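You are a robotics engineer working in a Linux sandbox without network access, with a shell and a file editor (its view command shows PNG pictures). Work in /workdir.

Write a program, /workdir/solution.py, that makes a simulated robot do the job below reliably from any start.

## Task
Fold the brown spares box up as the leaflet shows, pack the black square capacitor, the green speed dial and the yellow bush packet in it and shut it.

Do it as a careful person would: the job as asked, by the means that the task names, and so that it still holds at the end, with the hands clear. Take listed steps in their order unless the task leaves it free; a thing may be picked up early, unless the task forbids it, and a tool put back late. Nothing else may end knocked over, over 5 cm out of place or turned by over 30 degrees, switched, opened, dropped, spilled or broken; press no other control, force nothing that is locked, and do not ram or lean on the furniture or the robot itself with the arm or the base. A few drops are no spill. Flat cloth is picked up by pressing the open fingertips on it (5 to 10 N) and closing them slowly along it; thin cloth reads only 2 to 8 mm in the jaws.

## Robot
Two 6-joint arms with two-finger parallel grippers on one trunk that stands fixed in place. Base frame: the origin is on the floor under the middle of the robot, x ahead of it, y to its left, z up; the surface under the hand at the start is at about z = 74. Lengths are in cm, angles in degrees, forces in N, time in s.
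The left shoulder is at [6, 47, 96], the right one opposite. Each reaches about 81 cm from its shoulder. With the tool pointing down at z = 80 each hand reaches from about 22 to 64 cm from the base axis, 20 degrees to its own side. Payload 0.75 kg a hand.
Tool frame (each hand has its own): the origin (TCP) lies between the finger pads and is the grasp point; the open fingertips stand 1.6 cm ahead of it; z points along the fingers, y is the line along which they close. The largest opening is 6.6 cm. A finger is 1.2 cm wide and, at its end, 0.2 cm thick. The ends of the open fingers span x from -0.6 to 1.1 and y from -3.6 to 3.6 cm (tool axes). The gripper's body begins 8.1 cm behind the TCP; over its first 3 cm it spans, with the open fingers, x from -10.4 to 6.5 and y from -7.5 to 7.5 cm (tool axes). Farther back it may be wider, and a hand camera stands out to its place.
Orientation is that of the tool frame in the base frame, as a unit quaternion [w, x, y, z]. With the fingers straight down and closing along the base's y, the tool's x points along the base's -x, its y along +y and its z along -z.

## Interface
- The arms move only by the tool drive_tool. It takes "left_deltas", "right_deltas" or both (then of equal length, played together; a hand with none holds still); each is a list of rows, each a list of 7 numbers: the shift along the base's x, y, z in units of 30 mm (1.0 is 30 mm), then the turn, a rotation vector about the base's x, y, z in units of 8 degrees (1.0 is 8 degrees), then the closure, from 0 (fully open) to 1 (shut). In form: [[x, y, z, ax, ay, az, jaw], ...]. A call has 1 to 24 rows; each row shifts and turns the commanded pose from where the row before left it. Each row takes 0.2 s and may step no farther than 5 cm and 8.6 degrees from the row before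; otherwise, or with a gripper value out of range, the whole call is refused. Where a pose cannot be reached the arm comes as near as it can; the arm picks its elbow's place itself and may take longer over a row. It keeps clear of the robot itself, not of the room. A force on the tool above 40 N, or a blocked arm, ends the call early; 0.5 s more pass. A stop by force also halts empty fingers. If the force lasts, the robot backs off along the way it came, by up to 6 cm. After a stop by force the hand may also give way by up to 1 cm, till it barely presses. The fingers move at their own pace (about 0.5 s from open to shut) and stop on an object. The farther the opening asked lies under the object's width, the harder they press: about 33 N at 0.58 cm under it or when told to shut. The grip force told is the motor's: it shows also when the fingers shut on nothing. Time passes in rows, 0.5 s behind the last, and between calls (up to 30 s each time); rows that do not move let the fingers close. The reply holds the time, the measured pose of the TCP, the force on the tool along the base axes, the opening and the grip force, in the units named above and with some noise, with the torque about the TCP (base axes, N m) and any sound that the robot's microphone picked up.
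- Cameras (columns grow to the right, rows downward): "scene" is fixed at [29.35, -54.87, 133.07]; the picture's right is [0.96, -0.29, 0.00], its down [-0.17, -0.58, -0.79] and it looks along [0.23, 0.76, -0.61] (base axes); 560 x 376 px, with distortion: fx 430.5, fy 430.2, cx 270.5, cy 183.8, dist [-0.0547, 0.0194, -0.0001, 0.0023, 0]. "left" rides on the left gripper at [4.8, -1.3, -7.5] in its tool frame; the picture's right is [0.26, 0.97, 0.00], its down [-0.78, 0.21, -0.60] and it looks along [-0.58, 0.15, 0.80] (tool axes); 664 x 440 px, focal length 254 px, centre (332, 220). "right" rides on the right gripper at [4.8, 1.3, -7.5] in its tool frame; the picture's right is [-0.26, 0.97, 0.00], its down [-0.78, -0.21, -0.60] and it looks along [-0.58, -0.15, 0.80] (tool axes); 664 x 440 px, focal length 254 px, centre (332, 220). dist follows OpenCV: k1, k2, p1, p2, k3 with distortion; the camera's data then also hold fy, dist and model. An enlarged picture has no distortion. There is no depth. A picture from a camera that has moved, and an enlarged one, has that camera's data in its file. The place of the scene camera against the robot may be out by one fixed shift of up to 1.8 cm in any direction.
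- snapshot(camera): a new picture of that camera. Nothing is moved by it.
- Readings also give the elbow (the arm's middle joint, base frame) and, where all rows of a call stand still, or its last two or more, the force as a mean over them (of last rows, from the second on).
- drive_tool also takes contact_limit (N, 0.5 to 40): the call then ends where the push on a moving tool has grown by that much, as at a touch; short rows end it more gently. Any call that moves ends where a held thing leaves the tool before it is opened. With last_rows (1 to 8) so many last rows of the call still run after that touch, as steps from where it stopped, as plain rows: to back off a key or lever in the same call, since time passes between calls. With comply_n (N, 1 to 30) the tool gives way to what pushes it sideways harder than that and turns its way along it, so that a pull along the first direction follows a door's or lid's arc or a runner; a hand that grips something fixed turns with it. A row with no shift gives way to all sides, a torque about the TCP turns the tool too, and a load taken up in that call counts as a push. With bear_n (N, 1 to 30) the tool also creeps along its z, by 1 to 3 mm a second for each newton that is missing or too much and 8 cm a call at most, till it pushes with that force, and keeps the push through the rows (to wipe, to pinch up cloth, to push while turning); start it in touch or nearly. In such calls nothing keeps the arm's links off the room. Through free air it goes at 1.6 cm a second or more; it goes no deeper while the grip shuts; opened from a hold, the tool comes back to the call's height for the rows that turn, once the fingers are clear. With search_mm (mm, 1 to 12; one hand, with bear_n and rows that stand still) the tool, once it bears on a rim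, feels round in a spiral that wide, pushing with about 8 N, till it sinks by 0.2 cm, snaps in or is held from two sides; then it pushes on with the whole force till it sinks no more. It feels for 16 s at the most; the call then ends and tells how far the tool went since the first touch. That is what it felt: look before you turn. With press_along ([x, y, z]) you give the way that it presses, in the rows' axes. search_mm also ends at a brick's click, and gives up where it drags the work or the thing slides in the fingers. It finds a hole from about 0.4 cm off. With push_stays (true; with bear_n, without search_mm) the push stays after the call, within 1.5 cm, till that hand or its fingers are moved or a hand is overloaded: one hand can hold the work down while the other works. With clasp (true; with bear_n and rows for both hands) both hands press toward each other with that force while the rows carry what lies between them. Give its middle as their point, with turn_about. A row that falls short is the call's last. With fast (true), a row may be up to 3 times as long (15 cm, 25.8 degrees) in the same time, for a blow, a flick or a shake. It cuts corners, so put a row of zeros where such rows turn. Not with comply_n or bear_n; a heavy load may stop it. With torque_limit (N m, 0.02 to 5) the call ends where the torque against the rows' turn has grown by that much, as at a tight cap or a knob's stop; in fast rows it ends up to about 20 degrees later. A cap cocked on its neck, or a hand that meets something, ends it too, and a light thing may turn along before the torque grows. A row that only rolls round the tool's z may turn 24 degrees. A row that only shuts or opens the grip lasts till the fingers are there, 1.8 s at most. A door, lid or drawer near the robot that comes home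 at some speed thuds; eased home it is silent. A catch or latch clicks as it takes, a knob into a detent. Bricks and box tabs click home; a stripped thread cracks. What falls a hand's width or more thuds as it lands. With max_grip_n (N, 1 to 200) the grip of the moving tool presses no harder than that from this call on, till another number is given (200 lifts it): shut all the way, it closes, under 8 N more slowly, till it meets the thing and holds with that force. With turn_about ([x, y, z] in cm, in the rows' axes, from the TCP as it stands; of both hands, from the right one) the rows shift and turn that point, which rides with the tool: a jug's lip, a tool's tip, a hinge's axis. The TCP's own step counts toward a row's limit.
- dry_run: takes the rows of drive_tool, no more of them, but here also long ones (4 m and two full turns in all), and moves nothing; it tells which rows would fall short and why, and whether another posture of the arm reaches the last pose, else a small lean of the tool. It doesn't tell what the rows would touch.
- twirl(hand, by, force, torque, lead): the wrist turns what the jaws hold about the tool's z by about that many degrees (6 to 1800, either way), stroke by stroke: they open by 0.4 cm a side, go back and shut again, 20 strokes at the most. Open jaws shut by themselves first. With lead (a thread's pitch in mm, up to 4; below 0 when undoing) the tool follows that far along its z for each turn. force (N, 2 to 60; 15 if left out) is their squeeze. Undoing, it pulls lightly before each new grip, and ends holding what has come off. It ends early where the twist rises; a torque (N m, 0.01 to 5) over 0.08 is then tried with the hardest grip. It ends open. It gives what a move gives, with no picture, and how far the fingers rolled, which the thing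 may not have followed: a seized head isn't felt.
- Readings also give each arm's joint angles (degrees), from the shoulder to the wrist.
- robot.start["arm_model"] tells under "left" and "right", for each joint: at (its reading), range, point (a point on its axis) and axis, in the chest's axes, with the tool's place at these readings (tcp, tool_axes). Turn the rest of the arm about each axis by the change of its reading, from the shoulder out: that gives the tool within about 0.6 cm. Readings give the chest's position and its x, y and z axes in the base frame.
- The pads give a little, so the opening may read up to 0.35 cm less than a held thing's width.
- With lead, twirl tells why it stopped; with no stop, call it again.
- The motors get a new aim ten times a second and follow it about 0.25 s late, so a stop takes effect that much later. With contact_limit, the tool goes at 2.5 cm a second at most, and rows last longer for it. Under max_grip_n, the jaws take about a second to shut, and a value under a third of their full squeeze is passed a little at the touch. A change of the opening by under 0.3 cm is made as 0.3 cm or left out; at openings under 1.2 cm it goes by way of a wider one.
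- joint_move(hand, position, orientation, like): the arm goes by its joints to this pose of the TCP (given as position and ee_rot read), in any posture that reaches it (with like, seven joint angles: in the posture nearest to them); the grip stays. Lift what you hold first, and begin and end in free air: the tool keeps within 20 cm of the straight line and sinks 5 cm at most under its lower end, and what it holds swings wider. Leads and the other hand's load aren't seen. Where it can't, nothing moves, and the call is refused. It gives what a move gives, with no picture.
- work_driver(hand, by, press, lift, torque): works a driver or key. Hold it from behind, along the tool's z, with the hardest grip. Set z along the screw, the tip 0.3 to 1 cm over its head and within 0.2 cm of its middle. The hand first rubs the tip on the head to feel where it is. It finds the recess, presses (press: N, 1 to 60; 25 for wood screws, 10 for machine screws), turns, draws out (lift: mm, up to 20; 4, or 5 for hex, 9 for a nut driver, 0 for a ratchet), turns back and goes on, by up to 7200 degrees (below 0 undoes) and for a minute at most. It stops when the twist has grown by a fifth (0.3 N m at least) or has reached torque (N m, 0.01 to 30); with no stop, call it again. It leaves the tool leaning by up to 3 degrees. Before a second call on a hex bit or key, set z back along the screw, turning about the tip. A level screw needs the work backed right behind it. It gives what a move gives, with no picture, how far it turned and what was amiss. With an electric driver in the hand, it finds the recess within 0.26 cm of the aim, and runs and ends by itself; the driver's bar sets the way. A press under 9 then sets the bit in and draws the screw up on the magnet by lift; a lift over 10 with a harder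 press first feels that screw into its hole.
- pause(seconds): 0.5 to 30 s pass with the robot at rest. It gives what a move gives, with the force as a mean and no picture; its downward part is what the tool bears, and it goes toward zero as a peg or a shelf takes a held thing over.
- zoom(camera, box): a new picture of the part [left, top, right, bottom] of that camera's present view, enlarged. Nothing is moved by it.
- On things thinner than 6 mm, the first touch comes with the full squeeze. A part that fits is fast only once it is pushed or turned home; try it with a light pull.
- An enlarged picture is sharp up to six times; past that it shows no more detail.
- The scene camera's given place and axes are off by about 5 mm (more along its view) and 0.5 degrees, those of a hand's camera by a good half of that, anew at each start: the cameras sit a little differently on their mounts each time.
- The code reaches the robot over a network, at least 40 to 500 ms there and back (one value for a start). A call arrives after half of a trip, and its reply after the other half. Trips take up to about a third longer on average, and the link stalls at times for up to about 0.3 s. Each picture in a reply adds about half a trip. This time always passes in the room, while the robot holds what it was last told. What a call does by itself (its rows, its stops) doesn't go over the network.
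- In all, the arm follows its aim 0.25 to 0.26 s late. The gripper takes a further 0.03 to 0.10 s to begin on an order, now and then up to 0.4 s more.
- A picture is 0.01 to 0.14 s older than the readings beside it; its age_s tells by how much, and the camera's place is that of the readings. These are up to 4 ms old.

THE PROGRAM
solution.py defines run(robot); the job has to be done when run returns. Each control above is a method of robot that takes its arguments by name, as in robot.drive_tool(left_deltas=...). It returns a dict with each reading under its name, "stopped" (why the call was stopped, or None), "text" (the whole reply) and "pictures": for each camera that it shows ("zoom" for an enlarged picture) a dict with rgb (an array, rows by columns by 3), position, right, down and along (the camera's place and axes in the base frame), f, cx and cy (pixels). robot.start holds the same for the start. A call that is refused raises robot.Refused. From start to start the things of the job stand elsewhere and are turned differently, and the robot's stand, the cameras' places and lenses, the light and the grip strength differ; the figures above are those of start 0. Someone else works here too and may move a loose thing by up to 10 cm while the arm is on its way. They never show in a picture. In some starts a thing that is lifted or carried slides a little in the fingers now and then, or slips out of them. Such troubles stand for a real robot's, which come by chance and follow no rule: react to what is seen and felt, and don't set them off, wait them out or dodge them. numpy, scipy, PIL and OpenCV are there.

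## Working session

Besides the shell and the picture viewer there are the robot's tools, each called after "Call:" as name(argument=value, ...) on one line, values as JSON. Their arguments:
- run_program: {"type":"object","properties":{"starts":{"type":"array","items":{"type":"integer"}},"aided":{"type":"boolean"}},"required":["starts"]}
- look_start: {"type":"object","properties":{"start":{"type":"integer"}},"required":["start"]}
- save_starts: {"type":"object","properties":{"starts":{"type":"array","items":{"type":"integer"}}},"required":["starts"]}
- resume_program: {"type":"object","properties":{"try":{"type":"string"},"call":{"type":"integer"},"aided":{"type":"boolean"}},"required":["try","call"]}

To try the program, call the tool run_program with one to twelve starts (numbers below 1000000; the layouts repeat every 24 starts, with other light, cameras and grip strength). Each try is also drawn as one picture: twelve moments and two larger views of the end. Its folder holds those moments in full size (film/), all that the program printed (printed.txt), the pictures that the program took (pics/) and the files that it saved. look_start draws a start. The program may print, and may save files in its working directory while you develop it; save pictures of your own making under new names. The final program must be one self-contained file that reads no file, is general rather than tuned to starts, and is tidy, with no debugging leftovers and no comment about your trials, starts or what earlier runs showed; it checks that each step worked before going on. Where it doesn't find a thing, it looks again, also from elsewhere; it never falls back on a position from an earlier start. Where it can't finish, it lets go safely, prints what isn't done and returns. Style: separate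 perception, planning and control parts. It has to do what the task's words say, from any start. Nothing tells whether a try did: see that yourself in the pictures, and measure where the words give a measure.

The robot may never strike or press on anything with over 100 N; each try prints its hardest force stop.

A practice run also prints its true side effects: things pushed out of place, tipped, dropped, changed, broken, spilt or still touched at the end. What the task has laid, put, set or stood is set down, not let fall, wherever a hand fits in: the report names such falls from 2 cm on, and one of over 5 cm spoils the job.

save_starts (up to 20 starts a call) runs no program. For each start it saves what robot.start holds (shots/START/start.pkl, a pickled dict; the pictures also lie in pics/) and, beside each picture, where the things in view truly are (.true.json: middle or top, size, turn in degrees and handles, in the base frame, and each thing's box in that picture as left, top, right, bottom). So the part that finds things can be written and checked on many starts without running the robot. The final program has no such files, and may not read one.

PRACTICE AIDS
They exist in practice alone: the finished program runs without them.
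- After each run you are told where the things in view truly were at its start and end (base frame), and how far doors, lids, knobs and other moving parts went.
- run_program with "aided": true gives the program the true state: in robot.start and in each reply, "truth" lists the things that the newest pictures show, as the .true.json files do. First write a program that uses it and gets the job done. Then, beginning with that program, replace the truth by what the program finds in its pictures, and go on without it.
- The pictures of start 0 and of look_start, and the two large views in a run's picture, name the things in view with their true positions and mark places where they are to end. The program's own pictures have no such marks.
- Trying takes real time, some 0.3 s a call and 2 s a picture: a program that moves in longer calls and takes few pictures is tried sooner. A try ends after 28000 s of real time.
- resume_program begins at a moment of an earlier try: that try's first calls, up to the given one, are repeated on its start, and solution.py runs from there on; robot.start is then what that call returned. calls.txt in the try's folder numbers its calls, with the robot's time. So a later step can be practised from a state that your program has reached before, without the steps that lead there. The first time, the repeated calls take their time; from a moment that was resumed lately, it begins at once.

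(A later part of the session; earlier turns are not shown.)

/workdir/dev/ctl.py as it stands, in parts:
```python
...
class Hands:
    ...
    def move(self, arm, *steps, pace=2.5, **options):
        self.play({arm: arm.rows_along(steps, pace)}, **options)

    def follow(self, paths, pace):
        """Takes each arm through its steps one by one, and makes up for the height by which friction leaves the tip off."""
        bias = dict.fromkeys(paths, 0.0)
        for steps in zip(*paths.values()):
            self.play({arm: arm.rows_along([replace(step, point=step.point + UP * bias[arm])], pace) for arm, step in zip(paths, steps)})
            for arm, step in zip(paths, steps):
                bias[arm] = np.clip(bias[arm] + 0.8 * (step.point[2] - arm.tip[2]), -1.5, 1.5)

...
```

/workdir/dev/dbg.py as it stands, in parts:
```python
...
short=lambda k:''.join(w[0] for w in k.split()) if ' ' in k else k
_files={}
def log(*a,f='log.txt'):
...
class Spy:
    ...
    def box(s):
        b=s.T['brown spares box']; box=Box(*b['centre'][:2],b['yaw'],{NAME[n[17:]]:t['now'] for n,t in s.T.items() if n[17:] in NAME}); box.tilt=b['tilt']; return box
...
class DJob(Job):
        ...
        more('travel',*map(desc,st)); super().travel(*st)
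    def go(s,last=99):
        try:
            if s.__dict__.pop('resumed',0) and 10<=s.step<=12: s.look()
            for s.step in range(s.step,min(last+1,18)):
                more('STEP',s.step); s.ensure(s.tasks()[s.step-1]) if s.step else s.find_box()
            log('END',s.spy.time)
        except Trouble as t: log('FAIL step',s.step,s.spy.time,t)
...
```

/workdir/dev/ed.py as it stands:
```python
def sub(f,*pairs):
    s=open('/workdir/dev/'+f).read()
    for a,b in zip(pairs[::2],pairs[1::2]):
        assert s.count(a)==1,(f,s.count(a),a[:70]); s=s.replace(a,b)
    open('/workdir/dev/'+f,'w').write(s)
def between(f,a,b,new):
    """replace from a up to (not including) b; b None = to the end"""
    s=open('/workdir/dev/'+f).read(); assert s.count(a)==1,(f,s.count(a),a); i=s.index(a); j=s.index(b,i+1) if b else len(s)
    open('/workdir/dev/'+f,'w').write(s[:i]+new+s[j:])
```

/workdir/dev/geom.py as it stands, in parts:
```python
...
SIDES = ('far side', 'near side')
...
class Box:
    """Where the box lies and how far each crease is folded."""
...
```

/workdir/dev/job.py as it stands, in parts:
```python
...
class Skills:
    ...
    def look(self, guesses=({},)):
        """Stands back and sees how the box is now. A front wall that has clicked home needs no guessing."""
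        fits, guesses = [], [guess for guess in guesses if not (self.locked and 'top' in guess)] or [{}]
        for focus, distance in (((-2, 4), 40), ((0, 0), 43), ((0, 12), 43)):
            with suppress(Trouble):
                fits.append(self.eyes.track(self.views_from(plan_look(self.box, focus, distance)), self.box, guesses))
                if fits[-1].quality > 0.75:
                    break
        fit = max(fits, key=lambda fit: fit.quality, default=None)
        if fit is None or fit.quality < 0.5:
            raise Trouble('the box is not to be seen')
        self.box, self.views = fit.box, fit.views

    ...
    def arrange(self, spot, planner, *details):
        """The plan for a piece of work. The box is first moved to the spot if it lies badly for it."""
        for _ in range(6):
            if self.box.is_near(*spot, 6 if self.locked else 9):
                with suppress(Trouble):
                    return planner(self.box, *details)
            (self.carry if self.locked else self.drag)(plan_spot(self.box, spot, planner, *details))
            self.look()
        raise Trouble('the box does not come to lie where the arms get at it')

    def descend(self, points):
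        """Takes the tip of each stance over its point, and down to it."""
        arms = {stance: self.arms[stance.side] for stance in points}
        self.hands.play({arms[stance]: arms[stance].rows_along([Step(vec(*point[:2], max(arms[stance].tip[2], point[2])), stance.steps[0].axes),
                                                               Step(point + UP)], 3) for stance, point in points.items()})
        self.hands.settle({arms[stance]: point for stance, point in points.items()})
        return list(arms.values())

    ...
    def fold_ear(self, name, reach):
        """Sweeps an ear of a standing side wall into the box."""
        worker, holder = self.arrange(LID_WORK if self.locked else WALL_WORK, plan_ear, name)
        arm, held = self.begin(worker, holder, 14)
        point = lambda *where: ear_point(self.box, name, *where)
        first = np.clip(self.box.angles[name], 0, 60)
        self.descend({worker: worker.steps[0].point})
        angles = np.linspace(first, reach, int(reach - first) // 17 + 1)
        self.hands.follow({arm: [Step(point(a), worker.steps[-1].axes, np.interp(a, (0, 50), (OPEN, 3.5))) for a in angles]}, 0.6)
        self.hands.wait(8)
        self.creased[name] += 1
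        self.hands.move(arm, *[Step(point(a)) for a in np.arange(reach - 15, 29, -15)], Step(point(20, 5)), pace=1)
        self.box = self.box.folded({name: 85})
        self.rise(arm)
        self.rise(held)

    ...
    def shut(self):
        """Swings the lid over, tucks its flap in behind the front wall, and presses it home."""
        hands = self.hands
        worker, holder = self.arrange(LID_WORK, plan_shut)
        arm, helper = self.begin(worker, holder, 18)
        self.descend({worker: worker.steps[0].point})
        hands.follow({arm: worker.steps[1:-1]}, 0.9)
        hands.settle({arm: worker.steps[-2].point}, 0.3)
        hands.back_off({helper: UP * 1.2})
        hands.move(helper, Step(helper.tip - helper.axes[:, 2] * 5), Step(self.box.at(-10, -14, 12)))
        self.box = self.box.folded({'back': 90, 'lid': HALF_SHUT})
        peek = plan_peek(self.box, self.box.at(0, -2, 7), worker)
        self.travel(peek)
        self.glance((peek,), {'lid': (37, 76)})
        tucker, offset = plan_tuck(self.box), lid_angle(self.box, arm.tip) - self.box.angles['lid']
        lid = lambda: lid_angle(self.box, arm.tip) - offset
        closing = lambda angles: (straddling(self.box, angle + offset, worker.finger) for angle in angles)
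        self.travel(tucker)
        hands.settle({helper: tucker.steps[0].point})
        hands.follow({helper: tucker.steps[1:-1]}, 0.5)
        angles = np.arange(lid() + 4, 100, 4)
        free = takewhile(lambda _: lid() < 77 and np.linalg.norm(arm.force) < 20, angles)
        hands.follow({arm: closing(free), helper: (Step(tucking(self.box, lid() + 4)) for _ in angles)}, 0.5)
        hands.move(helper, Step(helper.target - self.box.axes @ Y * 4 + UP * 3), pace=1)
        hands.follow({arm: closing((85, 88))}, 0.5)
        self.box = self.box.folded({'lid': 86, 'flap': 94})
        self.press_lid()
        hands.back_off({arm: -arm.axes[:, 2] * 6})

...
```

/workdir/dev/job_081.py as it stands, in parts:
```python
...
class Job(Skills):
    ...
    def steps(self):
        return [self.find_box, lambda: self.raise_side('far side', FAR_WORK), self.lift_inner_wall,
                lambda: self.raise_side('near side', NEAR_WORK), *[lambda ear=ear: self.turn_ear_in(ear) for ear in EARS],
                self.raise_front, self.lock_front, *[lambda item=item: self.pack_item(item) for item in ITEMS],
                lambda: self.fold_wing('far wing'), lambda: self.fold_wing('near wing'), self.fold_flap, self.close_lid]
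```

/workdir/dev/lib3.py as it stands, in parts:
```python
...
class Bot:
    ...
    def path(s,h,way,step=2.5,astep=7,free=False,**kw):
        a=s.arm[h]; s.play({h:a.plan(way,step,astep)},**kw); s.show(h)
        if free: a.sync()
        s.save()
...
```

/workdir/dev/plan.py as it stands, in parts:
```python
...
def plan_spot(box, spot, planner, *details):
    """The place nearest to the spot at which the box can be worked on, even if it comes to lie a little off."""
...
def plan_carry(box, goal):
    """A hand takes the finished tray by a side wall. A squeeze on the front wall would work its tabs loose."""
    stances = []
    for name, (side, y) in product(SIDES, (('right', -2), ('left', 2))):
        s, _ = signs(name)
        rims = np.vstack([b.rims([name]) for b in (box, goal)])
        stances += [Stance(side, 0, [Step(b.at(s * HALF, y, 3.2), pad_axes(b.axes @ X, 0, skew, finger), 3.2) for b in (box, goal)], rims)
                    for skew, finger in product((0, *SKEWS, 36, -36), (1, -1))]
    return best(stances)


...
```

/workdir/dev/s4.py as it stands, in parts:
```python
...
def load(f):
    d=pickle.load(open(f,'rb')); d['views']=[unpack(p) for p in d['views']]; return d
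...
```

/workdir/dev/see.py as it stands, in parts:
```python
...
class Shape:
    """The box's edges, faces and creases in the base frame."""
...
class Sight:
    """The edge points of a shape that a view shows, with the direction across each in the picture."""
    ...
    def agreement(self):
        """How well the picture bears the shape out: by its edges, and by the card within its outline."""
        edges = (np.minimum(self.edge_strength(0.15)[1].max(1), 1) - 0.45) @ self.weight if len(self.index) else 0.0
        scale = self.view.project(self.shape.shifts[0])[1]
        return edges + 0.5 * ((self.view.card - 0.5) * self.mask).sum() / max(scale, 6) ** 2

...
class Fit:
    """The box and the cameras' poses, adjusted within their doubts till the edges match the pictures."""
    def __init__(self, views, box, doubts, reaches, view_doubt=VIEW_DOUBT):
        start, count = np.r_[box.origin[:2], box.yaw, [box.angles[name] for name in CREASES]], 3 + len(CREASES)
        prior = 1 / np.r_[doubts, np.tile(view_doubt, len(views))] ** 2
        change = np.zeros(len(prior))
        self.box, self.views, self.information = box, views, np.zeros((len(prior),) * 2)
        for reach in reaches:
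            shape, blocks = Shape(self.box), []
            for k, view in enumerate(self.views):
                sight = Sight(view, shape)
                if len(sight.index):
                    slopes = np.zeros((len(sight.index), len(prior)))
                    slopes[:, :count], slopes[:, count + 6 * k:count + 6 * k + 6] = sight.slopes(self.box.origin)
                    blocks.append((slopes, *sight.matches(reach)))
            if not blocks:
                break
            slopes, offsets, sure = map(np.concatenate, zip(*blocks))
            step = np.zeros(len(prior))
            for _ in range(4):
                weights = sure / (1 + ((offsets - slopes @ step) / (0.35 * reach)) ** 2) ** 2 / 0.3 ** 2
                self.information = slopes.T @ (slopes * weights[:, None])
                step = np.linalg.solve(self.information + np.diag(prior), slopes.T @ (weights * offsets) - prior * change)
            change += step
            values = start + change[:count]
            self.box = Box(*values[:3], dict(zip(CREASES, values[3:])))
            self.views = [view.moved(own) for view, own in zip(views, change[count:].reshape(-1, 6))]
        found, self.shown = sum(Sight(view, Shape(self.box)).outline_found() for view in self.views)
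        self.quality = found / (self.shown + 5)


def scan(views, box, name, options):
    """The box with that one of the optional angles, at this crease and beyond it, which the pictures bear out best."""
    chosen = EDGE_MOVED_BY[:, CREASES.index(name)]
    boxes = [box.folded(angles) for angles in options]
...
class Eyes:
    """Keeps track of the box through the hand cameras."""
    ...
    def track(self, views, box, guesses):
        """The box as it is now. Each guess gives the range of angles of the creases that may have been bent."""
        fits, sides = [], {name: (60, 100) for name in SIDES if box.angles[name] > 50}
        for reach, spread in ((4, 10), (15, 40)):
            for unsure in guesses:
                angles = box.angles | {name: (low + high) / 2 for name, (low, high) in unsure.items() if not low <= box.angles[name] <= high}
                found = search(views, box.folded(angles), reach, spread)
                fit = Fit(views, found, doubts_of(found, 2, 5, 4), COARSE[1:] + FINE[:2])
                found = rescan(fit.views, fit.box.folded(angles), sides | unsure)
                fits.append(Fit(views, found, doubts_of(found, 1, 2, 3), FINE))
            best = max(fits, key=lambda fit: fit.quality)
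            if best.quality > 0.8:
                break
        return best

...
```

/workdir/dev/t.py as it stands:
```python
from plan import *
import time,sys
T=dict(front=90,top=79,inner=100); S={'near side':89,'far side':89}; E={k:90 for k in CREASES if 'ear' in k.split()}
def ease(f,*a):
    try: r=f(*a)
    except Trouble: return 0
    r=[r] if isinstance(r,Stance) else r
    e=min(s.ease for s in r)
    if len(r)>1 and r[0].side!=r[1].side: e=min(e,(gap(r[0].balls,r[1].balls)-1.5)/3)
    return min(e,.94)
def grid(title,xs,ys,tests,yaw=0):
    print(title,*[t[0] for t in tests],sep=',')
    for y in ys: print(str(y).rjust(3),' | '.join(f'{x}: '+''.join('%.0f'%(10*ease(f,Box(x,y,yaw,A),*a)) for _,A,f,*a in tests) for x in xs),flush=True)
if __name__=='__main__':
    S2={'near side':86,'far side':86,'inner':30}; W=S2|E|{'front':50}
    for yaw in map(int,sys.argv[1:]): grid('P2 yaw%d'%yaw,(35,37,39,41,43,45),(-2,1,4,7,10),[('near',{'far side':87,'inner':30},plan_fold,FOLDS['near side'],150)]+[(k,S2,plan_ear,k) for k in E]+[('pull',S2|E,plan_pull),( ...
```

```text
truly, at the start (base frame, cm): brown spares box middle [38.0, 1.4, 74.1], turned -17.0 degrees; black square capacitor middle [60.4, 19.1, 74.9], turned -89.0 degrees; brown spares box inside top [38.0, 1.6, 74.3], turned -17.0 degrees; green speed dial middle [61.4, 26.8, 74.9], turned -7.0 degrees; yellow bush packet middle [60.0, 5.1, 74.9], turned 73.0 degrees; brown spares box left front ear middle [24.5, -5.7, 74.1], turned to -0.0 degrees (shut 90.0, open 0.0); brown spares box front wall middle [34.8, -8.9, 74.1], turned to -0.0 degrees (shut 90.0, open 0.0); brown spares box wall top middle [34.0, -11.8, 74.1], turned to -0.0 degrees (shut 90.0, open 0.0); brown spares box left lid wing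 middle [35.0, 24.8, 74.1], turned to 0.0 degrees (shut 90.0, open 0.0); brown spares box inner wall middle [33.1, -14.6, 74.1], turned to -0.0 degrees (shut 90.0, open 0.0); brown spares box left back ear middle [30.8, 14.9, 74.1], turned to 0.0 degrees (shut 90.0, open 0.0); brown spares box lid middle [44.2, 21.6, 74.1], turned to 0.0 degrees (shut 90.0, open 0.0); brown spares box left side middle [27.7, 4.6, 74.1], turned to -0.0 degrees (shut 90.0, open 0.0); brown spares box back wall middle [41.2, 11.8, 74.1], turned to -0.0 degrees (shut 90.0, open 0.0); brown spares box lid flap middle [47.1, 31.0, 74.1], turned to 0.0 degrees (shut 90.0, open 0.0); brown spares box right front ear middle [45.2, -12.0, 74.1], turned to -0.0 degrees (shut 90.0, open 0.0)
truly, at the end (base frame, cm): brown spares box inside top [40.8, -2.1, 74.3], turned 0.0 degrees; brown spares box wall top middle [40.9, -10.1, 79.5], turned to 80.5 degrees (shut 90.0, open 0.0); brown spares box lid middle [40.8, -1.5, 79.1], turned to 94.7 degrees (shut 90.0, open 0.0); brown spares box inner wall middle [40.9, -9.7, 76.9], turned to 98.6 degrees (shut 90.0, open 0.0); brown spares box front wall middle [40.9, -10.4, 76.8], turned to 89.6 degrees (shut 90.0, open 0.0); brown spares box lid flap middle [40.9, -9.2, 76.6], turned to 85.1 degrees (shut 90.0, open 0.0); brown spares box left lid wing middle [33.3, -1.8, 77.1], turned to 94.3 degrees (shut 90.0, open 0.0); brown spares box left side middle [32.8, -2.2, 76.8], turned to 91.4 degrees (shut 90.0, open 0.0); brown spares box back wall middle [40.8, 6.0, 76.8], turned to 87.8 degrees (shut 90.0, open 0.0); brown spares box right side middle [49.0, -2.2, 76.8], turned to 89.7 degrees (shut 90.0, open 0.0); small folded blue t-shirt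 middle [40.0, -32.0, 77.1], turned -89.0 degrees; small folded grey t-shirt middle [40.3, -31.6, 75.0], turned -91.0 degrees; leaflet middle [76.7, 17.2, 87.3], turned -93.0 degrees
truly, parts that move: brown spares box left front ear turns from 90 (shut) to 0 (open) degrees: -0 at the start, -43.3 to 151 on the way, 89.6 at the end; brown spares box front wall turns from 90 (shut) to 0 (open) degrees: -0 at the start, -0 to 90.5 on the way, 89.6 at the end; brown spares box wall top turns from 90 (shut) to 0 (open) degrees: -0 at the start, -1.8 to 80.8 on the way, 80.5 at the end; brown spares box left lid wing turns from 90 (shut) to 0 (open) degrees: 0 at the start, 0 to 172 on the way, 94.3 at the end; brown spares box inner wall turns from 90 (shut) to 0 (open) degrees: -0 at the start, -0 to 121.8 on the way, 98.6 at the end; brown spares box left back ear turns from 90 (shut) to 0 (open) degrees: 0 at the start, -43.2 to 149.1 on the way, 89.5 at the end; brown spares box lid turns from 90 (shut) to 0 (open) degrees: 0 at the start, -0.6 to 94.7 on the way, 94.7 at the end; brown spares box left side turns from 90 (shut) to 0 (open) degrees: -0 at the start, -0 to 150.5 on the way, 91.4 at the end

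start 138: the program ran to its end; ended at 1496 s after 984 calls; force stops 0; side effects: none; picture: runs/093_start138/film.png
truly, at the start (base frame, cm): brown spares box middle [36.1, 19.3, 74.1], turned -17.0 degrees; black square capacitor middle [56.9, 13.3, 74.9], turned 2.0 degrees; brown spares box inside top [36.2, 19.4, 74.3], turned -17.0 degrees; green speed dial middle [61.8, 1.2, 74.9], turned 131.0 degrees; yellow bush packet middle [51.6, 1.0, 74.9], turned -152.0 degrees; brown spares box back wall middle [39.2, 29.7, 74.1], turned to -0.0 degrees (shut 90.0, open 0.0); brown spares box right back ear middle [49.6, 26.5, 74.1], turned to 0.0 degrees (shut 90.0, open 0.0); brown spares box inner wall middle [31.3, 3.2, 74.1], turned to -0.0 degrees (shut 90.0, open 0.0); brown spares box left back ear middle [28.9, 32.7, 74.1], turned to 0.0 degrees (shut 90.0, open 0.0); brown spares box right side middle [46.5, 16.2, 74.1], turned to -0.0 degrees (shut 90.0, open 0.0); brown spares box wall top middle [32.2, 6.0, 74.1], turned to -0.0 degrees (shut 90.0, open 0.0); brown spares box lid middle [42.2, 39.5, 74.1], turned to 0.0 degrees (shut 90.0, open 0.0); brown spares box front wall middle [33.0, 8.9, 74.1], turned to -0.0 degrees (shut 90.0, open 0.0); brown spares box right front ear middle [43.4, 5.9, 74.1], turned to -0.0 degrees (shut 90.0, open 0.0); brown spares box left side middle [25.8, 22.4, 74.1], turned to -0.0 degrees (shut 90.0, open 0.0); brown spares box right lid wing middle [51.6, 37.1, 74.1], turned to 0.0 degrees (shut 90.0, open 0.0)
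truly, at the end (base frame, cm): brown spares box middle [39.8, -6.3, 74.1], turned 0.0 degrees; brown spares box inside top [39.8, -6.2, 74.3], turned 0.0 degrees; brown spares box wall top middle [39.8, -14.2, 79.5], turned to 79.9 degrees (shut 90.0, open 0.0); brown spares box inner wall middle [39.8, -13.8, 77.0], turned to 99.2 degrees (shut 90.0, open 0.0); brown spares box front wall middle [39.8, -14.5, 76.8], turned to 89.6 degrees (shut 90.0, open 0.0); brown spares box back wall middle [39.9, 1.9, 76.8], turned to 87.8 degrees (shut 90.0, open 0.0); brown spares box lid middle [39.8, -5.6, 79.1], turned to 94.6 degrees (shut 90.0, open 0.0); brown spares box lid flap middle [39.8, -13.3, 76.6], turned to 85.2 degrees (shut 90.0, open 0.0); brown spares box left lid wing middle [32.3, -5.8, 77.1], turned to 95.7 degrees (shut 90.0, open 0.0); brown spares box left side middle [31.7, -6.3, 76.8], turned to 91.4 degrees (shut 90.0, open 0.0); small folded blue t-shirt middle [40.0, -32.0, 77.1], turned -89.0 degrees; brown spares box right side middle [48.0, -6.4, 76.8], turned to 89.7 degrees (shut 90.0, open 0.0); small folded grey t-shirt middle [40.3, -31.6, 75.0], turned -91.0 degrees
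truly, parts that move: brown spares box back wall turns from 90 (shut) to 0 (open) degrees: -0 at the start, -0.8 to 90.6 on the way, 87.8 at the end; brown spares box right back ear turns from 90 (shut) to 0 (open) degrees: 0 at the start, -27.9 to 157.6 on the way, 89.5 at the end; brown spares box inner wall turns from 90 (shut) to 0 (open) degrees: -0 at the start, -0 to 139.1 on the way, 99.2 at the end; brown spares box left back ear turns from 90 (shut) to 0 (open) degrees: 0 at the start, -69.7 to 157.4 on the way, 89.5 at the end; brown spares box right side turns from 90 (shut) to 0 (open) degrees: -0 at the start, -0 to 146.9 on the way, 89.7 at the end; brown spares box wall top turns from 90 (shut) to 0 (open) degrees: -0 at the start, -2.4 to 80.3 on the way, 79.9 at the end; brown spares box lid turns from 90 (shut) to 0 (open) degrees: 0 at the start, -0.3 to 94.7 on the way, 94.6 at the end; brown spares box front wall turns from 90 (shut) to 0 (open) degrees: -0 at the start, -0 to 90.6 on the way, 89.6 at the end

start 139: the program ran to its end; ended at 1687 s after 1131 calls; force stops 1, the hardest at 46 N; side effects: none; picture: runs/093_start139/film.png
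truly, at the start (base frame, cm): brown spares box middle [42.3, 6.1, 74.1], turned -6.0 degrees; black square capacitor middle [61.2, 16.7, 74.9], turned -112.0 degrees; brown spares box inside top [42.3, 6.3, 74.3], turned -6.0 degrees; green speed dial middle [55.4, -13.1, 74.9], turned -7.0 degrees; yellow bush packet middle [62.4, 8.5, 74.9], turned 84.0 degrees; brown spares box left back ear middle [32.6, 17.9, 74.1], turned to 0.0 degrees (shut 90.0, open 0.0); brown spares box left lid wing middle [34.7, 28.4, 74.1], turned to 0.0 degrees (shut 90.0, open 0.0); brown spares box left front ear middle [30.4, -3.5, 74.1], turned to -0.0 degrees (shut 90.0, open 0.0); brown spares box back wall middle [43.3, 16.9, 74.1], turned to -0.0 degrees (shut 90.0, open 0.0); brown spares box lid middle [44.4, 27.1, 74.1], turned to 0.0 degrees (shut 90.0, open 0.0); brown spares box wall top middle [40.9, -7.6, 74.1], turned to -0.0 degrees (shut 90.0, open 0.0); brown spares box inner wall middle [40.6, -10.6, 74.1], turned to -0.0 degrees (shut 90.0, open 0.0); brown spares box left side middle [31.5, 7.2, 74.1], turned to -0.0 degrees (shut 90.0, open 0.0); brown spares box front wall middle [41.2, -4.7, 74.1], turned to -0.0 degrees (shut 90.0, open 0.0); brown spares box lid flap middle [45.4, 36.9, 74.1], turned to 0.0 degrees (shut 90.0, open 0.0); brown spares box right lid wing middle [54.1, 26.5, 74.1], turned to 0.0 degrees (shut 90.0, open 0.0)
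truly, at the end (base frame, cm): brown spares box inside top [41.9, -2.4, 74.3], turned -3.0 degrees; brown spares box wall top middle [41.4, -10.4, 79.5], turned to 79.1 degrees (shut 90.0, open 0.0); brown spares box lid middle [41.9, -1.8, 79.1], turned to 94.6 degrees (shut 90.0, open 0.0); brown spares box inner wall middle [41.4, -10.0, 77.0], turned to 100.0 degrees (shut 90.0, open 0.0); brown spares box front wall middle [41.4, -10.7, 76.8], turned to 89.6 degrees (shut 90.0, open 0.0); brown spares box left lid wing middle [34.3, -1.7, 77.1], turned to 93.8 degrees (shut 90.0, open 0.0); brown spares box lid flap middle [41.5, -9.5, 76.6], turned to 85.2 degrees (shut 90.0, open 0.0); brown spares box left side middle [33.8, -2.1, 76.8], turned to 91.4 degrees (shut 90.0, open 0.0); brown spares box back wall middle [42.3, 5.7, 76.8], turned to 87.8 degrees (shut 90.0, open 0.0); brown spares box right side middle [50.0, -3.0, 76.8], turned to 89.7 degrees (shut 90.0, open 0.0); small folded blue t-shirt middle [45.0, -37.0, 77.1], turned -89.0 degrees; small folded grey t-shirt middle [45.3, -36.5, 75.0], turned -91.0 degrees
truly, parts that move: brown spares box left back ear turns from 90 (shut) to 0 (open) degrees: 0 at the start, -63.6 to 154.9 on the way, 89.5 at the end; brown spares box left lid wing turns from 90 (shut) to 0 (open) degrees: 0 at the start, 0 to 172 on the way, 93.8 at the end; brown spares box left front ear turns from 90 (shut) to 0 (open) degrees: -0 at the start, -63.7 to 148.8 on the way, 89.6 at the end; brown spares box back wall turns from 90 (shut) to 0 (open) degrees: -0 at the start, -1.4 to 90.5 on the way, 87.8 at the end; brown spares box lid turns from 90 (shut) to 0 (open) degrees: 0 at the start, -0.4 to 94.7 on the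 way, 94.6 at the end; brown spares box wall top turns from 90 (shut) to 0 (open) degrees: -0 at the start, -1.4 to 80.3 on the way, 79.1 at the end; brown spares box inner wall turns from 90 (shut) to 0 (open) degrees: -0 at the start, -0 to 131.1 on the way, 100 at the end; brown spares box left side turns from 90 (shut) to 0 (open) degrees: -0 at the start, -0 to 156.3 on the way, 91.4 at the end
```

```bash
cd /workdir/dev; cat S; tail -32 ../runs/093_start129/log.txt | cut -c1-170; echo; grep -B4 -A4 "TXT.*force\|PRINT" ../runs/093_start139/log.txt | cut -c1-200; grep -h PRINT ../runs/093_*/log.txt | cut -c1-140 | sort | awk '{$2="";print}' | sort | uniq -c
```

```text
#!/bin/bash
# S run [width]: only look lines / stops of one run
cd /workdir; for d in runs/$1*; do echo "## $d"; grep -v '^G\|^PRINT.*stopped in' $d/log.txt | sed -e 's/the force on the tool passed its limit at//; s/(the readings are.*//' | cut -c1-${2:-150} | sed -z 's/\(> [^\n]*\)\n/\1 /g'; grep -A40 Traceback $d/printed.txt | tail -5; done
> drag [41.3  8.4 -3. ]
PRINT 650.0 While trying to lock the front wall: the arms cannot get at it there
L 657s c436 q0.96/251 (43.9,11.6,2) front=48(-14) top=1(+14) inner=26(+60) MISS
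> nudge far side 97
> drag [41.3  8.4 -3. ]
PRINT 656.9 While trying to lock the front wall: the arms cannot get at it there
L 664s c441 q0.95/255 (43.9,11.6,2) front=48(-13) top=1(+20) inner=26(+53) MISS
> nudge far side 97
> drag [41.3  8.4 -3. ]
PRINT 663.8 While trying to lock the front wall: the arms cannot get at it there
L 670s c446 q0.95/256 (43.9,11.6,2) front=48(-13) top=1(+14) inner=26(+58) MISS
> nudge far side 97
> drag [41.3  8.4 -3. ]
PRINT 670.5 While trying to lock the front wall: the arms cannot get at it there
L 678s c451 q0.92/252 (43.9,11.6,2) front=48(-14) top=1(+14) inner=26(+23) MISS
> nudge far side 97
> drag [41.3  8.4 -3. ]
PRINT 677.6 While trying to lock the front wall: the arms cannot get at it there
L 684s c456 q0.96/255 (43.9,11.6,2) front=48(-13) top=1(+20) inner=26(+52) MISS
> nudge far side 97
> drag [41.3  8.4 -3. ]
PRINT 684.4 While trying to lock the front wall: the arms cannot get at it there
L 691s c461 q0.92/248 (43.9,11.6,2) front=48(-14) top=1(+14) inner=26(+23) MISS
> nudge far side 97
> drag [41.3  8.4 -3. ]
PRINT 691.0 While trying to lock the front wall: the arms cannot get at it there
L 698s c466 q0.91/262 (43.9,11.6,2) front=48(-18) top=1(+14) inner=26(+18) MISS
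> nudge far side 97
> drag [41.3  8.4 -3. ]
PRINT 697.7 While trying to lock the front wall: the arms cannot get at it there
L 704s c471 q0.91/253 (43.9,11.6,2) front=48(-14) top=1(+14) inner=26(+23) MISS
FAIL step 9 704.5 could not lock the front wall

L 1516s c1012 q0.90/226 (41.2,-3.0,-3) back=23 flap=72(+14) nbe=90(+8) fs=89(+4) fbe=90(+3) fw=96(+9) MISS
> shut
G 1562s c1046 q0.52/62 (41.1,-3.5,-2) back=90 lid=51(+25) flap=72(+14) nbe=90(+8) fs=89(+4) fw=96(+9) MISS
> press_lid
TXT 1580.2 ['stopped in row 1 (right hand): the force on the tool passed its limit at 46 N (the readings are from after the stop); the commanded pose is now the measured one']
PRINT 1580.2 While trying to shut the lid: stopped in row 1 (right hand): the force on the tool passed its limit at 46 N (the readings are from after the stop); the commanded pose is now the measured 
L 1598s c1074 q0.81/178 (41.9,-2.3,-4) back=50(-4) lid=45(+6) flap=72(-5) nbe=90(+9) fbe=89(+4) fw=94(+10) 
> shut
G 1631s c1101 q0.84/62 (41.8,-2.5,-4) back=90 lid=58 flap=72(-5) nbe=90(+9) fw=94(+10) 
> press_lid
      8 PRINT  While trying to lock the front wall: the arms cannot get at it there
      1 PRINT  While trying to pack the yellow bush packet: it is not where it was
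      3 PRINT  While trying to raise the front wall: the box has moved
      1 PRINT  While trying to shut the lid: stopped in row 1 (right hand): the force on the tool passed its limit at 46 N (the readings are f
```

```bash
cd /workdir/dev; ./S 093_start129 170 | head -34; grep -n "has moved" -B3 -A2 ../runs/093_*/log.txt | cut -c17-200 | head -40
```

```text
## runs/093_start129
offset [-0.2 -0.1] [ 1.6  0.4  0.1 -2.5 -1.5  1.6] [-0.2  0.3 -0.3  0.6  1.4 -4.3]
L 35s c25 q0.98/263 (40.8,11.4,18) 
> fold far side 152 10 > drag [34.5 13.5  0. ] L 66s c45 q0.98/245 (34.9,13.1,4) 
L 165s c111 q0.98/232 (35.2,14.5,8) fs=86 ffe=-10 fbe=-10(+4) 
> fold inner L 215s c152 q0.98/246 (35.4,14.6,9) inner=28(-5) 
> fold near side 152 10 > drag [41.3  8.4 -3. ] L 248s c174 q0.98/231 (41.6,9.5,1) inner=28(-5) 
L 361s c243 q0.96/262 (42.4,9.9,1) inner=28(-5) ns=88 nfe=-18 nbe=-18 
> fold_ear far front ear 140 L 411s c275 q0.97/245 (42.4,10.0,1) inner=28(-5) fs=73 ffe=83 
> fold_ear near front ear 132 L 462s c308 q0.98/274 (42.7,9.9,1) inner=28(-5) ns=78(+3) nfe=89 
> fold_ear far back ear 133 L 509s c339 q0.97/268 (42.9,10.1,1) inner=28(-6) fbe=91 
> fold_ear near back ear 131 L 557s c370 q0.98/269 (43.4,10.5,1) inner=28(-7) nbe=90 
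> nudge far side 97 L 589s c395 q0.98/267 (43.7,11.6,3) inner=28(-7) fs=86 
> pull L 650s c431 q0.97/236 (43.9,11.6,2) front=48 inner=26(-3) 
> nudge far side 97 > drag [41.3  8.4 -3. ] PRINT 650.0 While trying to lock the front wall: the arms cannot get at it there
L 657s c436 q0.96/251 (43.9,11.6,2) front=48(-14) top=1(+14) inner=26(+60) MISS
> nudge far side 97 > drag [41.3  8.4 -3. ] PRINT 656.9 While trying to lock the front wall: the arms cannot get at it there
L 664s c441 q0.95/255 (43.9,11.6,2) front=48(-13) top=1(+20) inner=26(+53) MISS
> nudge far side 97 > drag [41.3  8.4 -3. ] PRINT 663.8 While trying to lock the front wall: the arms cannot get at it there
L 670s c446 q0.95/256 (43.9,11.6,2) front=48(-13) top=1(+14) inner=26(+58) MISS
> nudge far side 97 > drag [41.3  8.4 -3. ] PRINT 670.5 While trying to lock the front wall: the arms cannot get at it there
L 678s c451 q0.92/252 (43.9,11.6,2) front=48(-14) top=1(+14) inner=26(+23) MISS
> nudge far side 97 > drag [41.3  8.4 -3. ] PRINT 677.6 While trying to lock the front wall: the arms cannot get at it there
L 684s c456 q0.96/255 (43.9,11.6,2) front=48(-13) top=1(+20) inner=26(+52) MISS
> nudge far side 97 > drag [41.3  8.4 -3. ] PRINT 684.4 While trying to lock the front wall: the arms cannot get at it there
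L 691s c461 q0.92/248 (43.9,11.6,2) front=48(-14) top=1(+14) inner=26(+23) MISS
> nudge far side 97 > drag [41.3  8.4 -3. ] PRINT 691.0 While trying to lock the front wall: the arms cannot get at it there
L 698s c466 q0.91/262 (43.9,11.6,2) front=48(-18) top=1(+14) inner=26(+18) MISS
> nudge far side 97 > drag [41.3  8.4 -3. ] PRINT 697.7 While trying to lock the front wall: the arms cannot get at it there
L 704s c471 q0.91/253 (43.9,11.6,2) front=48(-14) top=1(+14) inner=26(+23) MISS
FAIL step 9 704.5 could not lock the front wall
t130/log.txt-24-> fold_ear near back ear 131
t130/log.txt-25-L 562s c364 q0.98/275 (42.3,9.6,0) ns=81(+4) nbe=90(-3) 
t130/log.txt-26-> nudge far side 97
t130/log.txt:27:PRINT 577.9 While trying to raise the front wall: the box has moved
t130/log.txt-28-L 600s c392 q0.97/268 (41.5,8.7,0) front=0 inner=20(+4) ns=81(+5) 
t130/log.txt-29-> nudge far side 97

t133/log.txt-24-> fold_ear near back ear 131
t133/log.txt-25-L 576s c382 q0.98/282 (42.7,10.0,-1) ns=79(+5) nbe=87 ffe=85(+5) 
t133/log.txt-26-> nudge far side 97
t133/log.txt:27:PRINT 592.4 While trying to raise the front wall: the box has moved
t133/log.txt-28-L 614s c411 q0.98/257 (41.7,8.7,-1) front=0 inner=24(+3) ffe=85(+5) 
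t133/log.txt-29-> nudge far side 97

t138/log.txt-23-> fold_ear near back ear 131
t138/log.txt-24-L 543s c352 q0.98/256 (42.1,10.1,-2) inner=36(-5) ns=83(+4) nbe=92 
t138/log.txt-25-> nudge far side 97
t138/log.txt:26:PRINT 557.2 While trying to raise the front wall: the box has moved
t138/log.txt-27-L 578s c378 q0.98/269 (41.2,9.1,-2) front=0 inner=36 ns=83(+5) 
t138/log.txt-28-> nudge far side 97
```

```bash
cd /workdir/dev; grep -h "^G.* lid=" ../runs/08[4-7]*/log.txt ../runs/093*/log.txt | grep -o "q[0-9.]*\|lid=[0-9]*\(([+-][0-9]*)\)\?" | paste - - | awk '{printf "%s %s; ", $2,$1}'; echo; cat x.py; cat s7.py | head -20
```

```text
lid=125(-85) q0.20; lid=76(-28) q0.16; lid=85(-33) q0.84; lid=54 q0.90; lid=53 q0.83; lid=54 q0.83; lid=53 q0.76; lid=54 q0.87; lid= q0.68; lid= q0.40; lid= q0.69; lid= q0.77; lid= q0.41; lid=47 q0.84; lid=54 q0.87; lid= q0.74; lid= q0.64; lid= q0.82; lid= q0.75; lid= q0.79; lid= q0.70; lid= q0.35; lid=93(-50) q0.52; lid=73(-45) q0.31; lid=70(-41) q0.47; lid=69(-40) q0.00; lid=76(-32) q0.39; lid= q0.54; lid= q0.56; lid= q0.62; lid= q0.21; lid= q0.69; lid= q0.65; lid= q0.53; lid= q0.24; lid=55 q0.76; lid= q0.28; lid=56 q0.71; lid=50 q0.83; lid=56(+3) q0.82; lid=55 q0.67; lid=55 q0.80; lid=61(-6) q0.60; lid=52 q0.74; lid=56 q0.84; lid=52 q0.85; lid=55 q0.80; lid=53 q0.84; lid=54 q0.62; lid=51 q0.82; lid=53 q0.81; lid=52 q0.86; lid=52 q0.82; lid=49 q0.68; lid=52 q0.87; lid=56 q0.83; lid=52 q0.87; lid=53 q0.82; lid=56 q0.70; lid=54 q0.60; lid=50 q0.83; lid=53 q0.76; lid=54 q0.82; lid=55 q0.73; lid=52 q0.82; lid=54 q0.85; lid=51 q0.84; lid=52 q0.82; lid=56 q0.71; lid=52 q0.85; lid=55 q0.86; lid=50 q0.83; lid=53 q0.83; lid=56 q0.71; lid=51(+25) q0.52; lid=58 q0.84; 
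import pickle,cv2,numpy as np,sys
ims=[]
for c in sys.argv[2:]:
    d=pickle.load(open(f'/workdir/runs/{sys.argv[1]}/views/{int(c):04d}.pkl','rb'))
    ims+=[cv2.imdecode(v['png'],1)[...,::-1] for v in d['views']]
while len(ims)%2: ims.append(ims[0]*0)
cv2.imwrite('m.png',np.vstack([np.hstack(ims[i:i+2]) for i in range(0,len(ims),2)]))
from s4 import *
import see
def one(f):
    d=load(f); out=[]; off=d['truth'].origin-vec(*d['T']['brown spares box']['centre'][:2],74)
    for it in ITEMS:
        t=d['T'][it.name]; c=vec(*t['centre'][:2],74)+off-(turn(UP,t['yaw'])@X*0.4 if it.colour=='black' else 0)
        seen=[]
        for v in d['views']:
            ps=np.vstack(replace(it,place=c,yaw=t['yaw']).parts()); px=v.project(ps)[0]
            scr=np.maximum(v.silhouette(Shape(d['est']).faces_between(v.eye,c+UP)),v.fingers)
            seen.append(1-v.sample(scr,px[None],1.0).mean())
        t0=time.time(); M=[]; ff=see.fit_item
        def spy(*a): r=ff(*a); M.append(r[0]); return r
        see.fit_item=spy; e=find_item(d['views'],it,d['est'],vec(52,10),32); see.fit_item=ff
        out.append((f[18:-15]+':'+f[-8:-4],it.colour,max(seen),None if e is None else np.r_[(e.place-c)[:2],(e.yaw-t['yaw']+90)%180-90],sorted(M)[::-1]+[0,0],time.time()-t0))
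    return out
if __name__=='__main__':
    F=[f for p in sys.argv[1].split(',') for f in files(p)][::int(sys.argv[2])]
    R=[r for o in Pool(2).map(one,F) for r in o]; pickle.dump(R,open('R.pkl','wb'))
    for col in ('black','green','yellow'):
```

```bash
cd /workdir/dev; cat s4.py | head -24; nproc; cat > s26.py <<'E'
from s4 import *
import glob,pickle
def one(f):
    raw=pickle.load(open(f,'rb'))
    if raw['kind']!='look' or len(raw['unsure'])<2 or raw['truth'] is None: return None
    d=load(f); views,box,t=d['views'],d['prior'],d['truth']; rows=[]
    import job
    guesses=job.WALL_STATES if 'top' in raw['unsure'][0] else job.LID_STATES
    names=('front','top','inner') if 'top' in raw['unsure'][0] else ('back','lid')
    for g in guesses:
        fit=Eyes.track(None,views,box,[g])
        ag=sum(Sight(v,Shape(fit.box)).agreement() for v in fit.views)
        rows.append((sum(abs(fit.box.angles[n]-t.angles[n]) for n in names),fit.quality,ag))
    return f[14:-15]+':'+f[-8:-4],[round(t.angles[n]) for n in names],rows
if __name__=='__main__':
    F=sorted(f for p in ('08[3-7]*','093*') for f in glob.glob(f'/workdir/runs/{p}/views/*.pkl'))
    R=[r for r in Pool(2).map(one,F,chunksize=8) if r]; pickle.dump(R,open('R26.pkl','wb'))
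    for n,t,rows in R:
        b=min(r[0] for r in rows); q=max(rows,key=lambda r:r[1])[0]; a=max(rows,key=lambda r:r[2])[0]
        if q>b+8 or a>b+8: print(n,t,'best %.0f byq %.0f byag %.0f'%(b,q,a),' '.join('%.0f/%.2f/%.0f'%r for r in rows))
    print(len(R))
E
time timeout 560 python s26.py
```

```text
from s2 import *
import glob,os
from multiprocessing import Pool
short=lambda k:''.join(w[0] for w in k.split()) if ' ' in k else k
def unpack(p):
    a=A(); a.side,a.joints,a.error,a.opening=p['side'],p['joints'],np.zeros(6),p['opening']
    v=View(dict(rgb=cv2.imdecode(p['png'],1),f=p['f'],cx=p['c'][0],cy=p['c'][1],position=p['eye'],along=p['axes'][:,2],down=p['axes'][:,1]),a,np.zeros(6)); v.tell_card(p['hue']); return v
def load(f):
    d=pickle.load(open(f,'rb')); d['views']=[unpack(p) for p in d['views']]; return d
def files(pat,kind='look'):
    return [f for f in sorted(glob.glob(f'/workdir/runs/{pat}/views/*.pkl')) if pickle.load(open(f,'rb'))['kind']==kind]
def at(run,call):
    return min(glob.glob(f'/workdir/runs/{run}*/views/*.pkl'),key=lambda f:abs(int(f[-8:-4])-call))
def picture(v,boxes,half=(165,110),S=2):
    c=v.project(boxes[0].at(0,-2,2))[0]; x0,y0=int(np.clip(c[0]-half[0],0,664-2*half[0])),int(np.clip(c[1]-half[1],0,440-2*half[1]))
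    im=cv2.resize(v.rgb,None,fx=S,fy=S,interpolation=cv2.INTER_CUBIC)
    for b,col in zip(boxes,((0,255,0),(255,0,0))):
        for p in Sight(v,Shape(b)).pixels: cv2.circle(im,tuple(np.int32((p+0.5)*S)),1,col,-1)
    return im[y0*S:(y0+2*half[1])*S,x0*S:(x0+2*half[0])*S]
if __name__=='__main__':
    ims=[]
    for a in sys.argv[1:]:
        d=load(at(*[f(x) for f,x in zip((str,int),a.split(':'))])); t=d['truth']
        fit=Fit(d['views'],t,doubts_of(t,1,2,0.01),FINE)
2
083_start25:0702 [32, 24, 66] best 62 byq 145 byag 104 145/0.21/-5 62/0.13/-22 104/0.21/2
084_start24:0553 [90, 80, 99] best 10 byq 48 byag 48 10/0.95/536 137/0.87/495 48/0.97/537
084_start24:1135 [22, 76] best 43 byq 43 byag 76 76/0.60/39 95/0.48/-111 79/0.64/17 43/0.84/25
084_start24:1206 [38, 77] best 34 byq 34 byag 62 62/0.58/28 115/0.35/-53 92/0.34/-37 34/0.78/6
084_start25:0510 [90, 81, 98] best 10 byq 71 byag 71 10/0.98/577 139/0.88/518 71/0.98/577
084_start26:0566 [90, 80, 99] best 9 byq 9 byag 46 9/0.97/574 144/0.86/519 46/0.96/576
084_start31:0567 [90, 79, 100] best 10 byq 10 byag 62 10/0.98/547 139/0.80/477 62/0.97/553
085_start48:0548 [90, 80, 99] best 7 byq 7 byag 55 7/0.97/579 145/0.86/499 55/0.97/583
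085_start52:0570 [90, 80, 99] best 8 byq 8 byag 52 8/0.94/566 141/0.86/518 52/0.94/566
085_start53:0514 [90, 82, 98] best 11 byq 51 byag 11 11/0.98/588 148/0.88/508 51/0.98/580
085_start54:1302 [13, 73] best 67 byq 75 byag 67 94/0.38/50 99/0.31/3 67/0.58/123 75/0.61/117
085_start54:1413 [14, 76] best 56 byq 72 byag 72 72/0.62/135 101/0.28/1 73/0.39/118 56/0.45/114
085_start56:1138 [18, -2] best 14 byq 165 byag 14 165/0.77/85 14/0.74/284 20/0.63/183 59/0.55/118
085_start59:0554 [90, 80, 99] best 9 byq 9 byag 52 9/0.95/565 159/0.87/506 52/0.94/571
085_start60:0535 [90, 79, 100] best 8 byq 96 byag 8 8/0.93/554 138/0.87/493 96/0.94/513
085_start61:0533 [90, 81, 98] best 11 byq 49 byag 49 11/0.97/610 138/0.88/550 49/0.98/611
085_start63:0530 [90, 80, 99] best 9 byq 91 byag 9 9/0.95/599 145/0.88/529 91/0.96/583
086_start80:0754 [45, 1, 25] best 3 byq 159 byag 3 201/0.90/611 3/0.97/693 159/0.98/652
093_start129:0435 [48, 1, 26] best 47 byq 87 byag 47 191/0.88/584 47/0.91/644 87/0.96/629
093_start129:0440 [48, 1, 26] best 51 byq 85 byag 51 191/0.88/584 51/0.90/652 85/0.95/630
093_start129:0445 [48, 1, 26] best 47 byq 84 byag 47 190/0.86/578 47/0.91/643 84/0.95/623
093_start129:0455 [48, 1, 26] best 51 byq 85 byag 51 189/0.88/578 51/0.90/645 85/0.96/624
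132
real	4m14.882s
user	8m12.054s
sys	0m2.835s
```

```bash
cd /workdir/dev; python - <<'E'
from ed import *
sub('see.py',"""            best = max(fits, key=lambda fit: fit.quality)
""","""            best = max(fits, key=Fit.merit)
""","""        self.quality = found / (self.shown + 5)
""","""        self.quality = found / (self.shown + 5)

    def merit(self):
        \"\"\"For choosing between fits to the same views.\"\"\"
        return 100 * self.quality + sum(Sight(view, Shape(self.box)).agreement() for view in self.views)
""")
sub('job.py',"""            (self.carry if self.locked else self.drag)(plan_spot(self.box, spot, planner, *details))
""","""            move = self.carry if all(self.box.angles[name] > 68 for name in SIDES) else self.drag
            move(plan_spot(self.box, spot, planner, *details))
""","""        \"\"\"Stands back and sees how the box is now. A front wall that has clicked home needs no guessing.\"\"\"
        fits, guesses = [], [guess for guess in guesses if not (self.locked and 'top' in guess)] or [{}]
""","""        \"\"\"Stands back and sees how the box is now. The rim needs guessing only from the first roll till it has clicked home.\"\"\"
        fits, guesses = [], [guess for guess in guesses if 'top' not in guess or self.tried['top'] and not self.locked] or [{}]
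""","""        self.descend({worker: worker.steps[0].point})
        try:
            hands.follow({arm: worker.steps[1:]}, 0.5)
""","""        self.descend({worker: worker.steps[0].point})
        self.tried['top'] += 1
        try:
            hands.follow({arm: worker.steps[1:]}, 0.5)
""","{'lid': (37, 76)}","{'lid': (44, 65)}")
sub('plan.py','A hand takes the finished tray by a side wall.','A hand takes the tray by a side wall.')
E
python - <<'E'
import sys; sys.path.insert(0,'/workdir/dev')
from t import *
S2={'near side':80,'far side':86,'inner':26}
G=lambda A:(lambda b:plan_carry(b,Box(41.3,8.4,-3,A)))
As=[S2|{k:-15 for k in E},S2|E,S2|E|{'front':48}]
for yaw in (-10,0,10): grid('yaw%d'%yaw,(36,40,44,48),(2,8,14,20),[(str(i),A,G(A)) for i,A in enumerate(As)],yaw)
E
sed -i "s/    def go(s,last=99):/    def go(s,last=LAST):/; s/^_files={}/_files={}; LAST=int(open('\/workdir\/dev\/last').read())/" dbg.py; echo 9 > last
```

```text
yaw-10,0,1,2
  2 36: 999 | 40: 999 | 44: 999 | 48: 999
  8 36: 999 | 40: 999 | 44: 999 | 48: 999
 14 36: 999 | 40: 999 | 44: 999 | 48: 999
 20 36: 999 | 40: 999 | 44: 999 | 48: 999
yaw0,0,1,2
  2 36: 999 | 40: 999 | 44: 999 | 48: 999
  8 36: 999 | 40: 999 | 44: 999 | 48: 999
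 14 36: 999 | 40: 999 | 44: 999 | 48: 999
 20 36: 999 | 40: 999 | 44: 999 | 48: 999
yaw10,0,1,2
  2 36: 999 | 40: 999 | 44: 999 | 48: 999
  8 36: 999 | 40: 999 | 44: 999 | 48: 999
 14 36: 999 | 40: 999 | 44: 999 | 48: 999
 20 36: 999 | 40: 999 | 44: 999 | 48: 999
```

Call:
resume_program(try="093_start129", call=431, aided=true)

```text
start 129: the program ran to its end; ended at 1737 s after 680 calls; force stops 0; side effects: none; picture: runs/094_start129/film.png
truly, at the start (base frame, cm): brown spares box middle [41.0, 11.5, 74.1], turned 18.0 degrees; black square capacitor middle [57.9, 25.3, 74.9], turned -60.0 degrees; brown spares box inside top [41.0, 11.6, 74.3], turned 18.0 degrees; green speed dial middle [62.0, 13.5, 74.9], turned 118.0 degrees; yellow bush packet middle [59.8, -6.4, 74.9], turned 172.0 degrees; brown spares box right lid wing middle [43.5, 34.9, 74.1], turned to 0.0 degrees (shut 90.0, open 0.0); brown spares box right back ear middle [47.9, 25.1, 74.1], turned to 0.0 degrees (shut 90.0, open 0.0); brown spares box lid middle [34.4, 31.5, 74.1], turned to 0.0 degrees (shut 90.0, open 0.0); long spacer middle [36.8, 56.5, 78.6], turned 90.0 degrees; brown spares box lid flap middle [31.3, 40.9, 74.1], turned to 0.0 degrees (shut 90.0, open 0.0); brown spares box left front ear middle [34.2, -2.1, 74.1], turned to -0.0 degrees (shut 90.0, open 0.0); brown spares box back wall middle [37.6, 21.7, 74.1], turned to -0.0 degrees (shut 90.0, open 0.0); brown spares box left side middle [30.8, 8.1, 74.1], turned to -0.0 degrees (shut 90.0, open 0.0); long spacer middle [36.8, 61.5, 78.6], turned 90.0 degrees; small round capacitor middle [49.8, 60.5, 76.0], turned -90.0 degrees; brass thumb nut middle [31.8, 56.5, 75.5], turned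 90.0 degrees
truly, at the end (base frame, cm): brown spares box middle [42.4, 7.2, 74.2], turned -5.0 degrees; black square capacitor middle [63.9, 22.7, 74.9], turned -105.0 degrees; brown spares box inside top [42.4, 7.4, 74.3], turned -5.0 degrees; green speed dial middle [62.0, 13.5, 74.9], turned 118.0 degrees; yellow bush packet middle [59.8, -6.4, 74.9], turned 172.0 degrees; brown spares box wall top middle [41.7, -0.6, 79.5], turned to 81.7 degrees (shut 90.0, open 0.0); brown spares box left front ear middle [36.5, -0.1, 76.8], turned to 89.6 degrees (shut 90.0, open 0.0); brown spares box inner wall middle [41.7, -0.2, 76.9], turned to 97.5 degrees (shut 90.0, open 0.0); brown spares box front wall middle [41.7, -0.9, 76.8], turned to 89.5 degrees (shut 90.0, open 0.0); brown spares box left side middle [34.3, 7.9, 76.8], turned to 89.4 degrees (shut 90.0, open 0.0); brown spares box left back ear middle [37.9, 15.7, 76.8], turned to 85.4 degrees (shut 90.0, open 0.0); brown spares box right back ear middle [48.2, 14.5, 76.8], turned to 90.5 degrees (shut 90.0, open 0.0); brown spares box lid middle [44.3, 28.2, 74.1], turned to 0.0 degrees (shut 90.0, open 0.0); brown spares box back wall middle [43.4, 18.0, 74.1], turned to -0.0 degrees (shut 90.0, open 0.0); brown spares box right side middle [50.5, 6.5, 76.8], turned to 91.0 degrees (shut 90.0, open 0.0); brown spares box left lid wing middle [34.6, 29.4, 74.2], turned to 0.1 degrees (shut 90.0, open 0.0)
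truly, parts that move: brown spares box right lid wing turns from 90 (shut) to 0 (open) degrees: 0 at the start, 0 to 0.2 on the way, 0.2 at the end; brown spares box right back ear turns from 90 (shut) to 0 (open) degrees: 0 at the start, -24.3 to 153.7 on the way, 90.5 at the end; brown spares box lid turns from 90 (shut) to 0 (open) degrees: 0 at the start, -0.7 to 0.3 on the way, 0 at the end; brown spares box lid flap turns from 90 (shut) to 0 (open) degrees: 0 at the start, 0 to 0.8 on the way, 0.8 at the end; brown spares box left front ear turns from 90 (shut) to 0 (open) degrees: -0 at the start, -37.9 to 151.8 on the way, 89.6 at the end; brown spares box back wall turns from 90 (shut) to 0 (open) degrees: -0 at the start, -1.9 to 0.6 on the way, -0 at the end; brown spares box left side turns from 90 (shut) to 0 (open) degrees: -0 at the start, -0 to 149.1 on the way, 89.4 at the end; brown spares box front wall turns from 90 (shut) to 0 (open) degrees: -0 at the start, -0 to 90.5 on the way, 89.5 at the end
```

```bash
cd /workdir/dev; ./S 094 150 | head -50
```

```text
## runs/094_start129
start 650.0 [45.16, 29.32, 105.62]
resumed 093_start129/ck/650.0.pkl step 8
> nudge far side 97 > carry [41.3  8.4 -3. ] L 674s c446 q0.97/248 (41.0,8.2,-2) inner=26(-4) ns=79(+4) 
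L 710s c472 q0.98/237 (40.8,8.4,-1) inner=26(-5) 
> nudge near side 97 L 747s c500 q0.98/241 (41.1,8.9,-1) inner=26(-5) ns=89(+3) 
> roll TXT 849.8 ['heard: click, click']
L 861s c568 q0.96/238 (42.0,8.4,-3) front=90 top=81(-5) inner=98(-4) fs=89 ffe=90(-7) 
> nudge far side 97 L 892s c593 q0.95/237 (41.8,9.2,0) top=81(-5) inner=98(-4) ns=89(+5) fs=91 ffe=90(-7) 
> roll L 1001s c658 q0.95/242 (42.6,8.4,-1) front=90 top=81(-5) inner=98(-4) ffe=90(-7) 
> roll L 1108s c721 q0.96/260 (43.6,7.3,-4) front=90 top=82(-28) inner=97(+17) ffe=90(-6) MISS
> roll L 1217s c787 q0.93/238 (44.8,6.4,-7) front=90(+3) top=85(-9) inner=94 nbe=85(+4) ffe=90(-6) 
> roll L 1321s c851 q0.93/253 (45.3,5.4,-8) front=90(-5) top=85(-43) inner=94(+26) ffe=90(-6) MISS
> roll > carry [41.3  8.4 -3. ] L 1341s c864 q0.96/241 (41.2,8.1,-5) top=85(-43) inner=94(+28) ffe=90(-6) MISS
L 1447s c927 q0.90/244 (42.2,7.2,-8) front=90(+4) top=84(-8) inner=95 ffe=90(-6) 
> roll > carry [41.3  8.4 -3. ] L 1468s c942 q0.95/237 (41.3,8.3,-3) front=90(+5) top=84(-8) ffe=90(-6) 
L 1576s c1008 q0.92/253 (42.5,7.4,-8) front=90(+4) top=84(-7) inner=96 ffe=90(-6) 
> nudge near side 97 L 1609s c1033 q0.91/241 (42.6,7.5,-8) front=90(+5) top=84(-7) ffe=90(-6) 
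> roll > carry [41.3  8.4 -3. ] L 1628s c1046 q0.95/238 (41.2,8.3,-2) front=90(+5) top=84(-7) ffe=90(-6) 
L 1737s c1111 q0.94/273 (42.2,7.1,-5) front=90(-5) top=82(-28) inner=98(+13) ffe=90(-6) MISS
FAIL step 9 1737.2 could not lock the front wall
```

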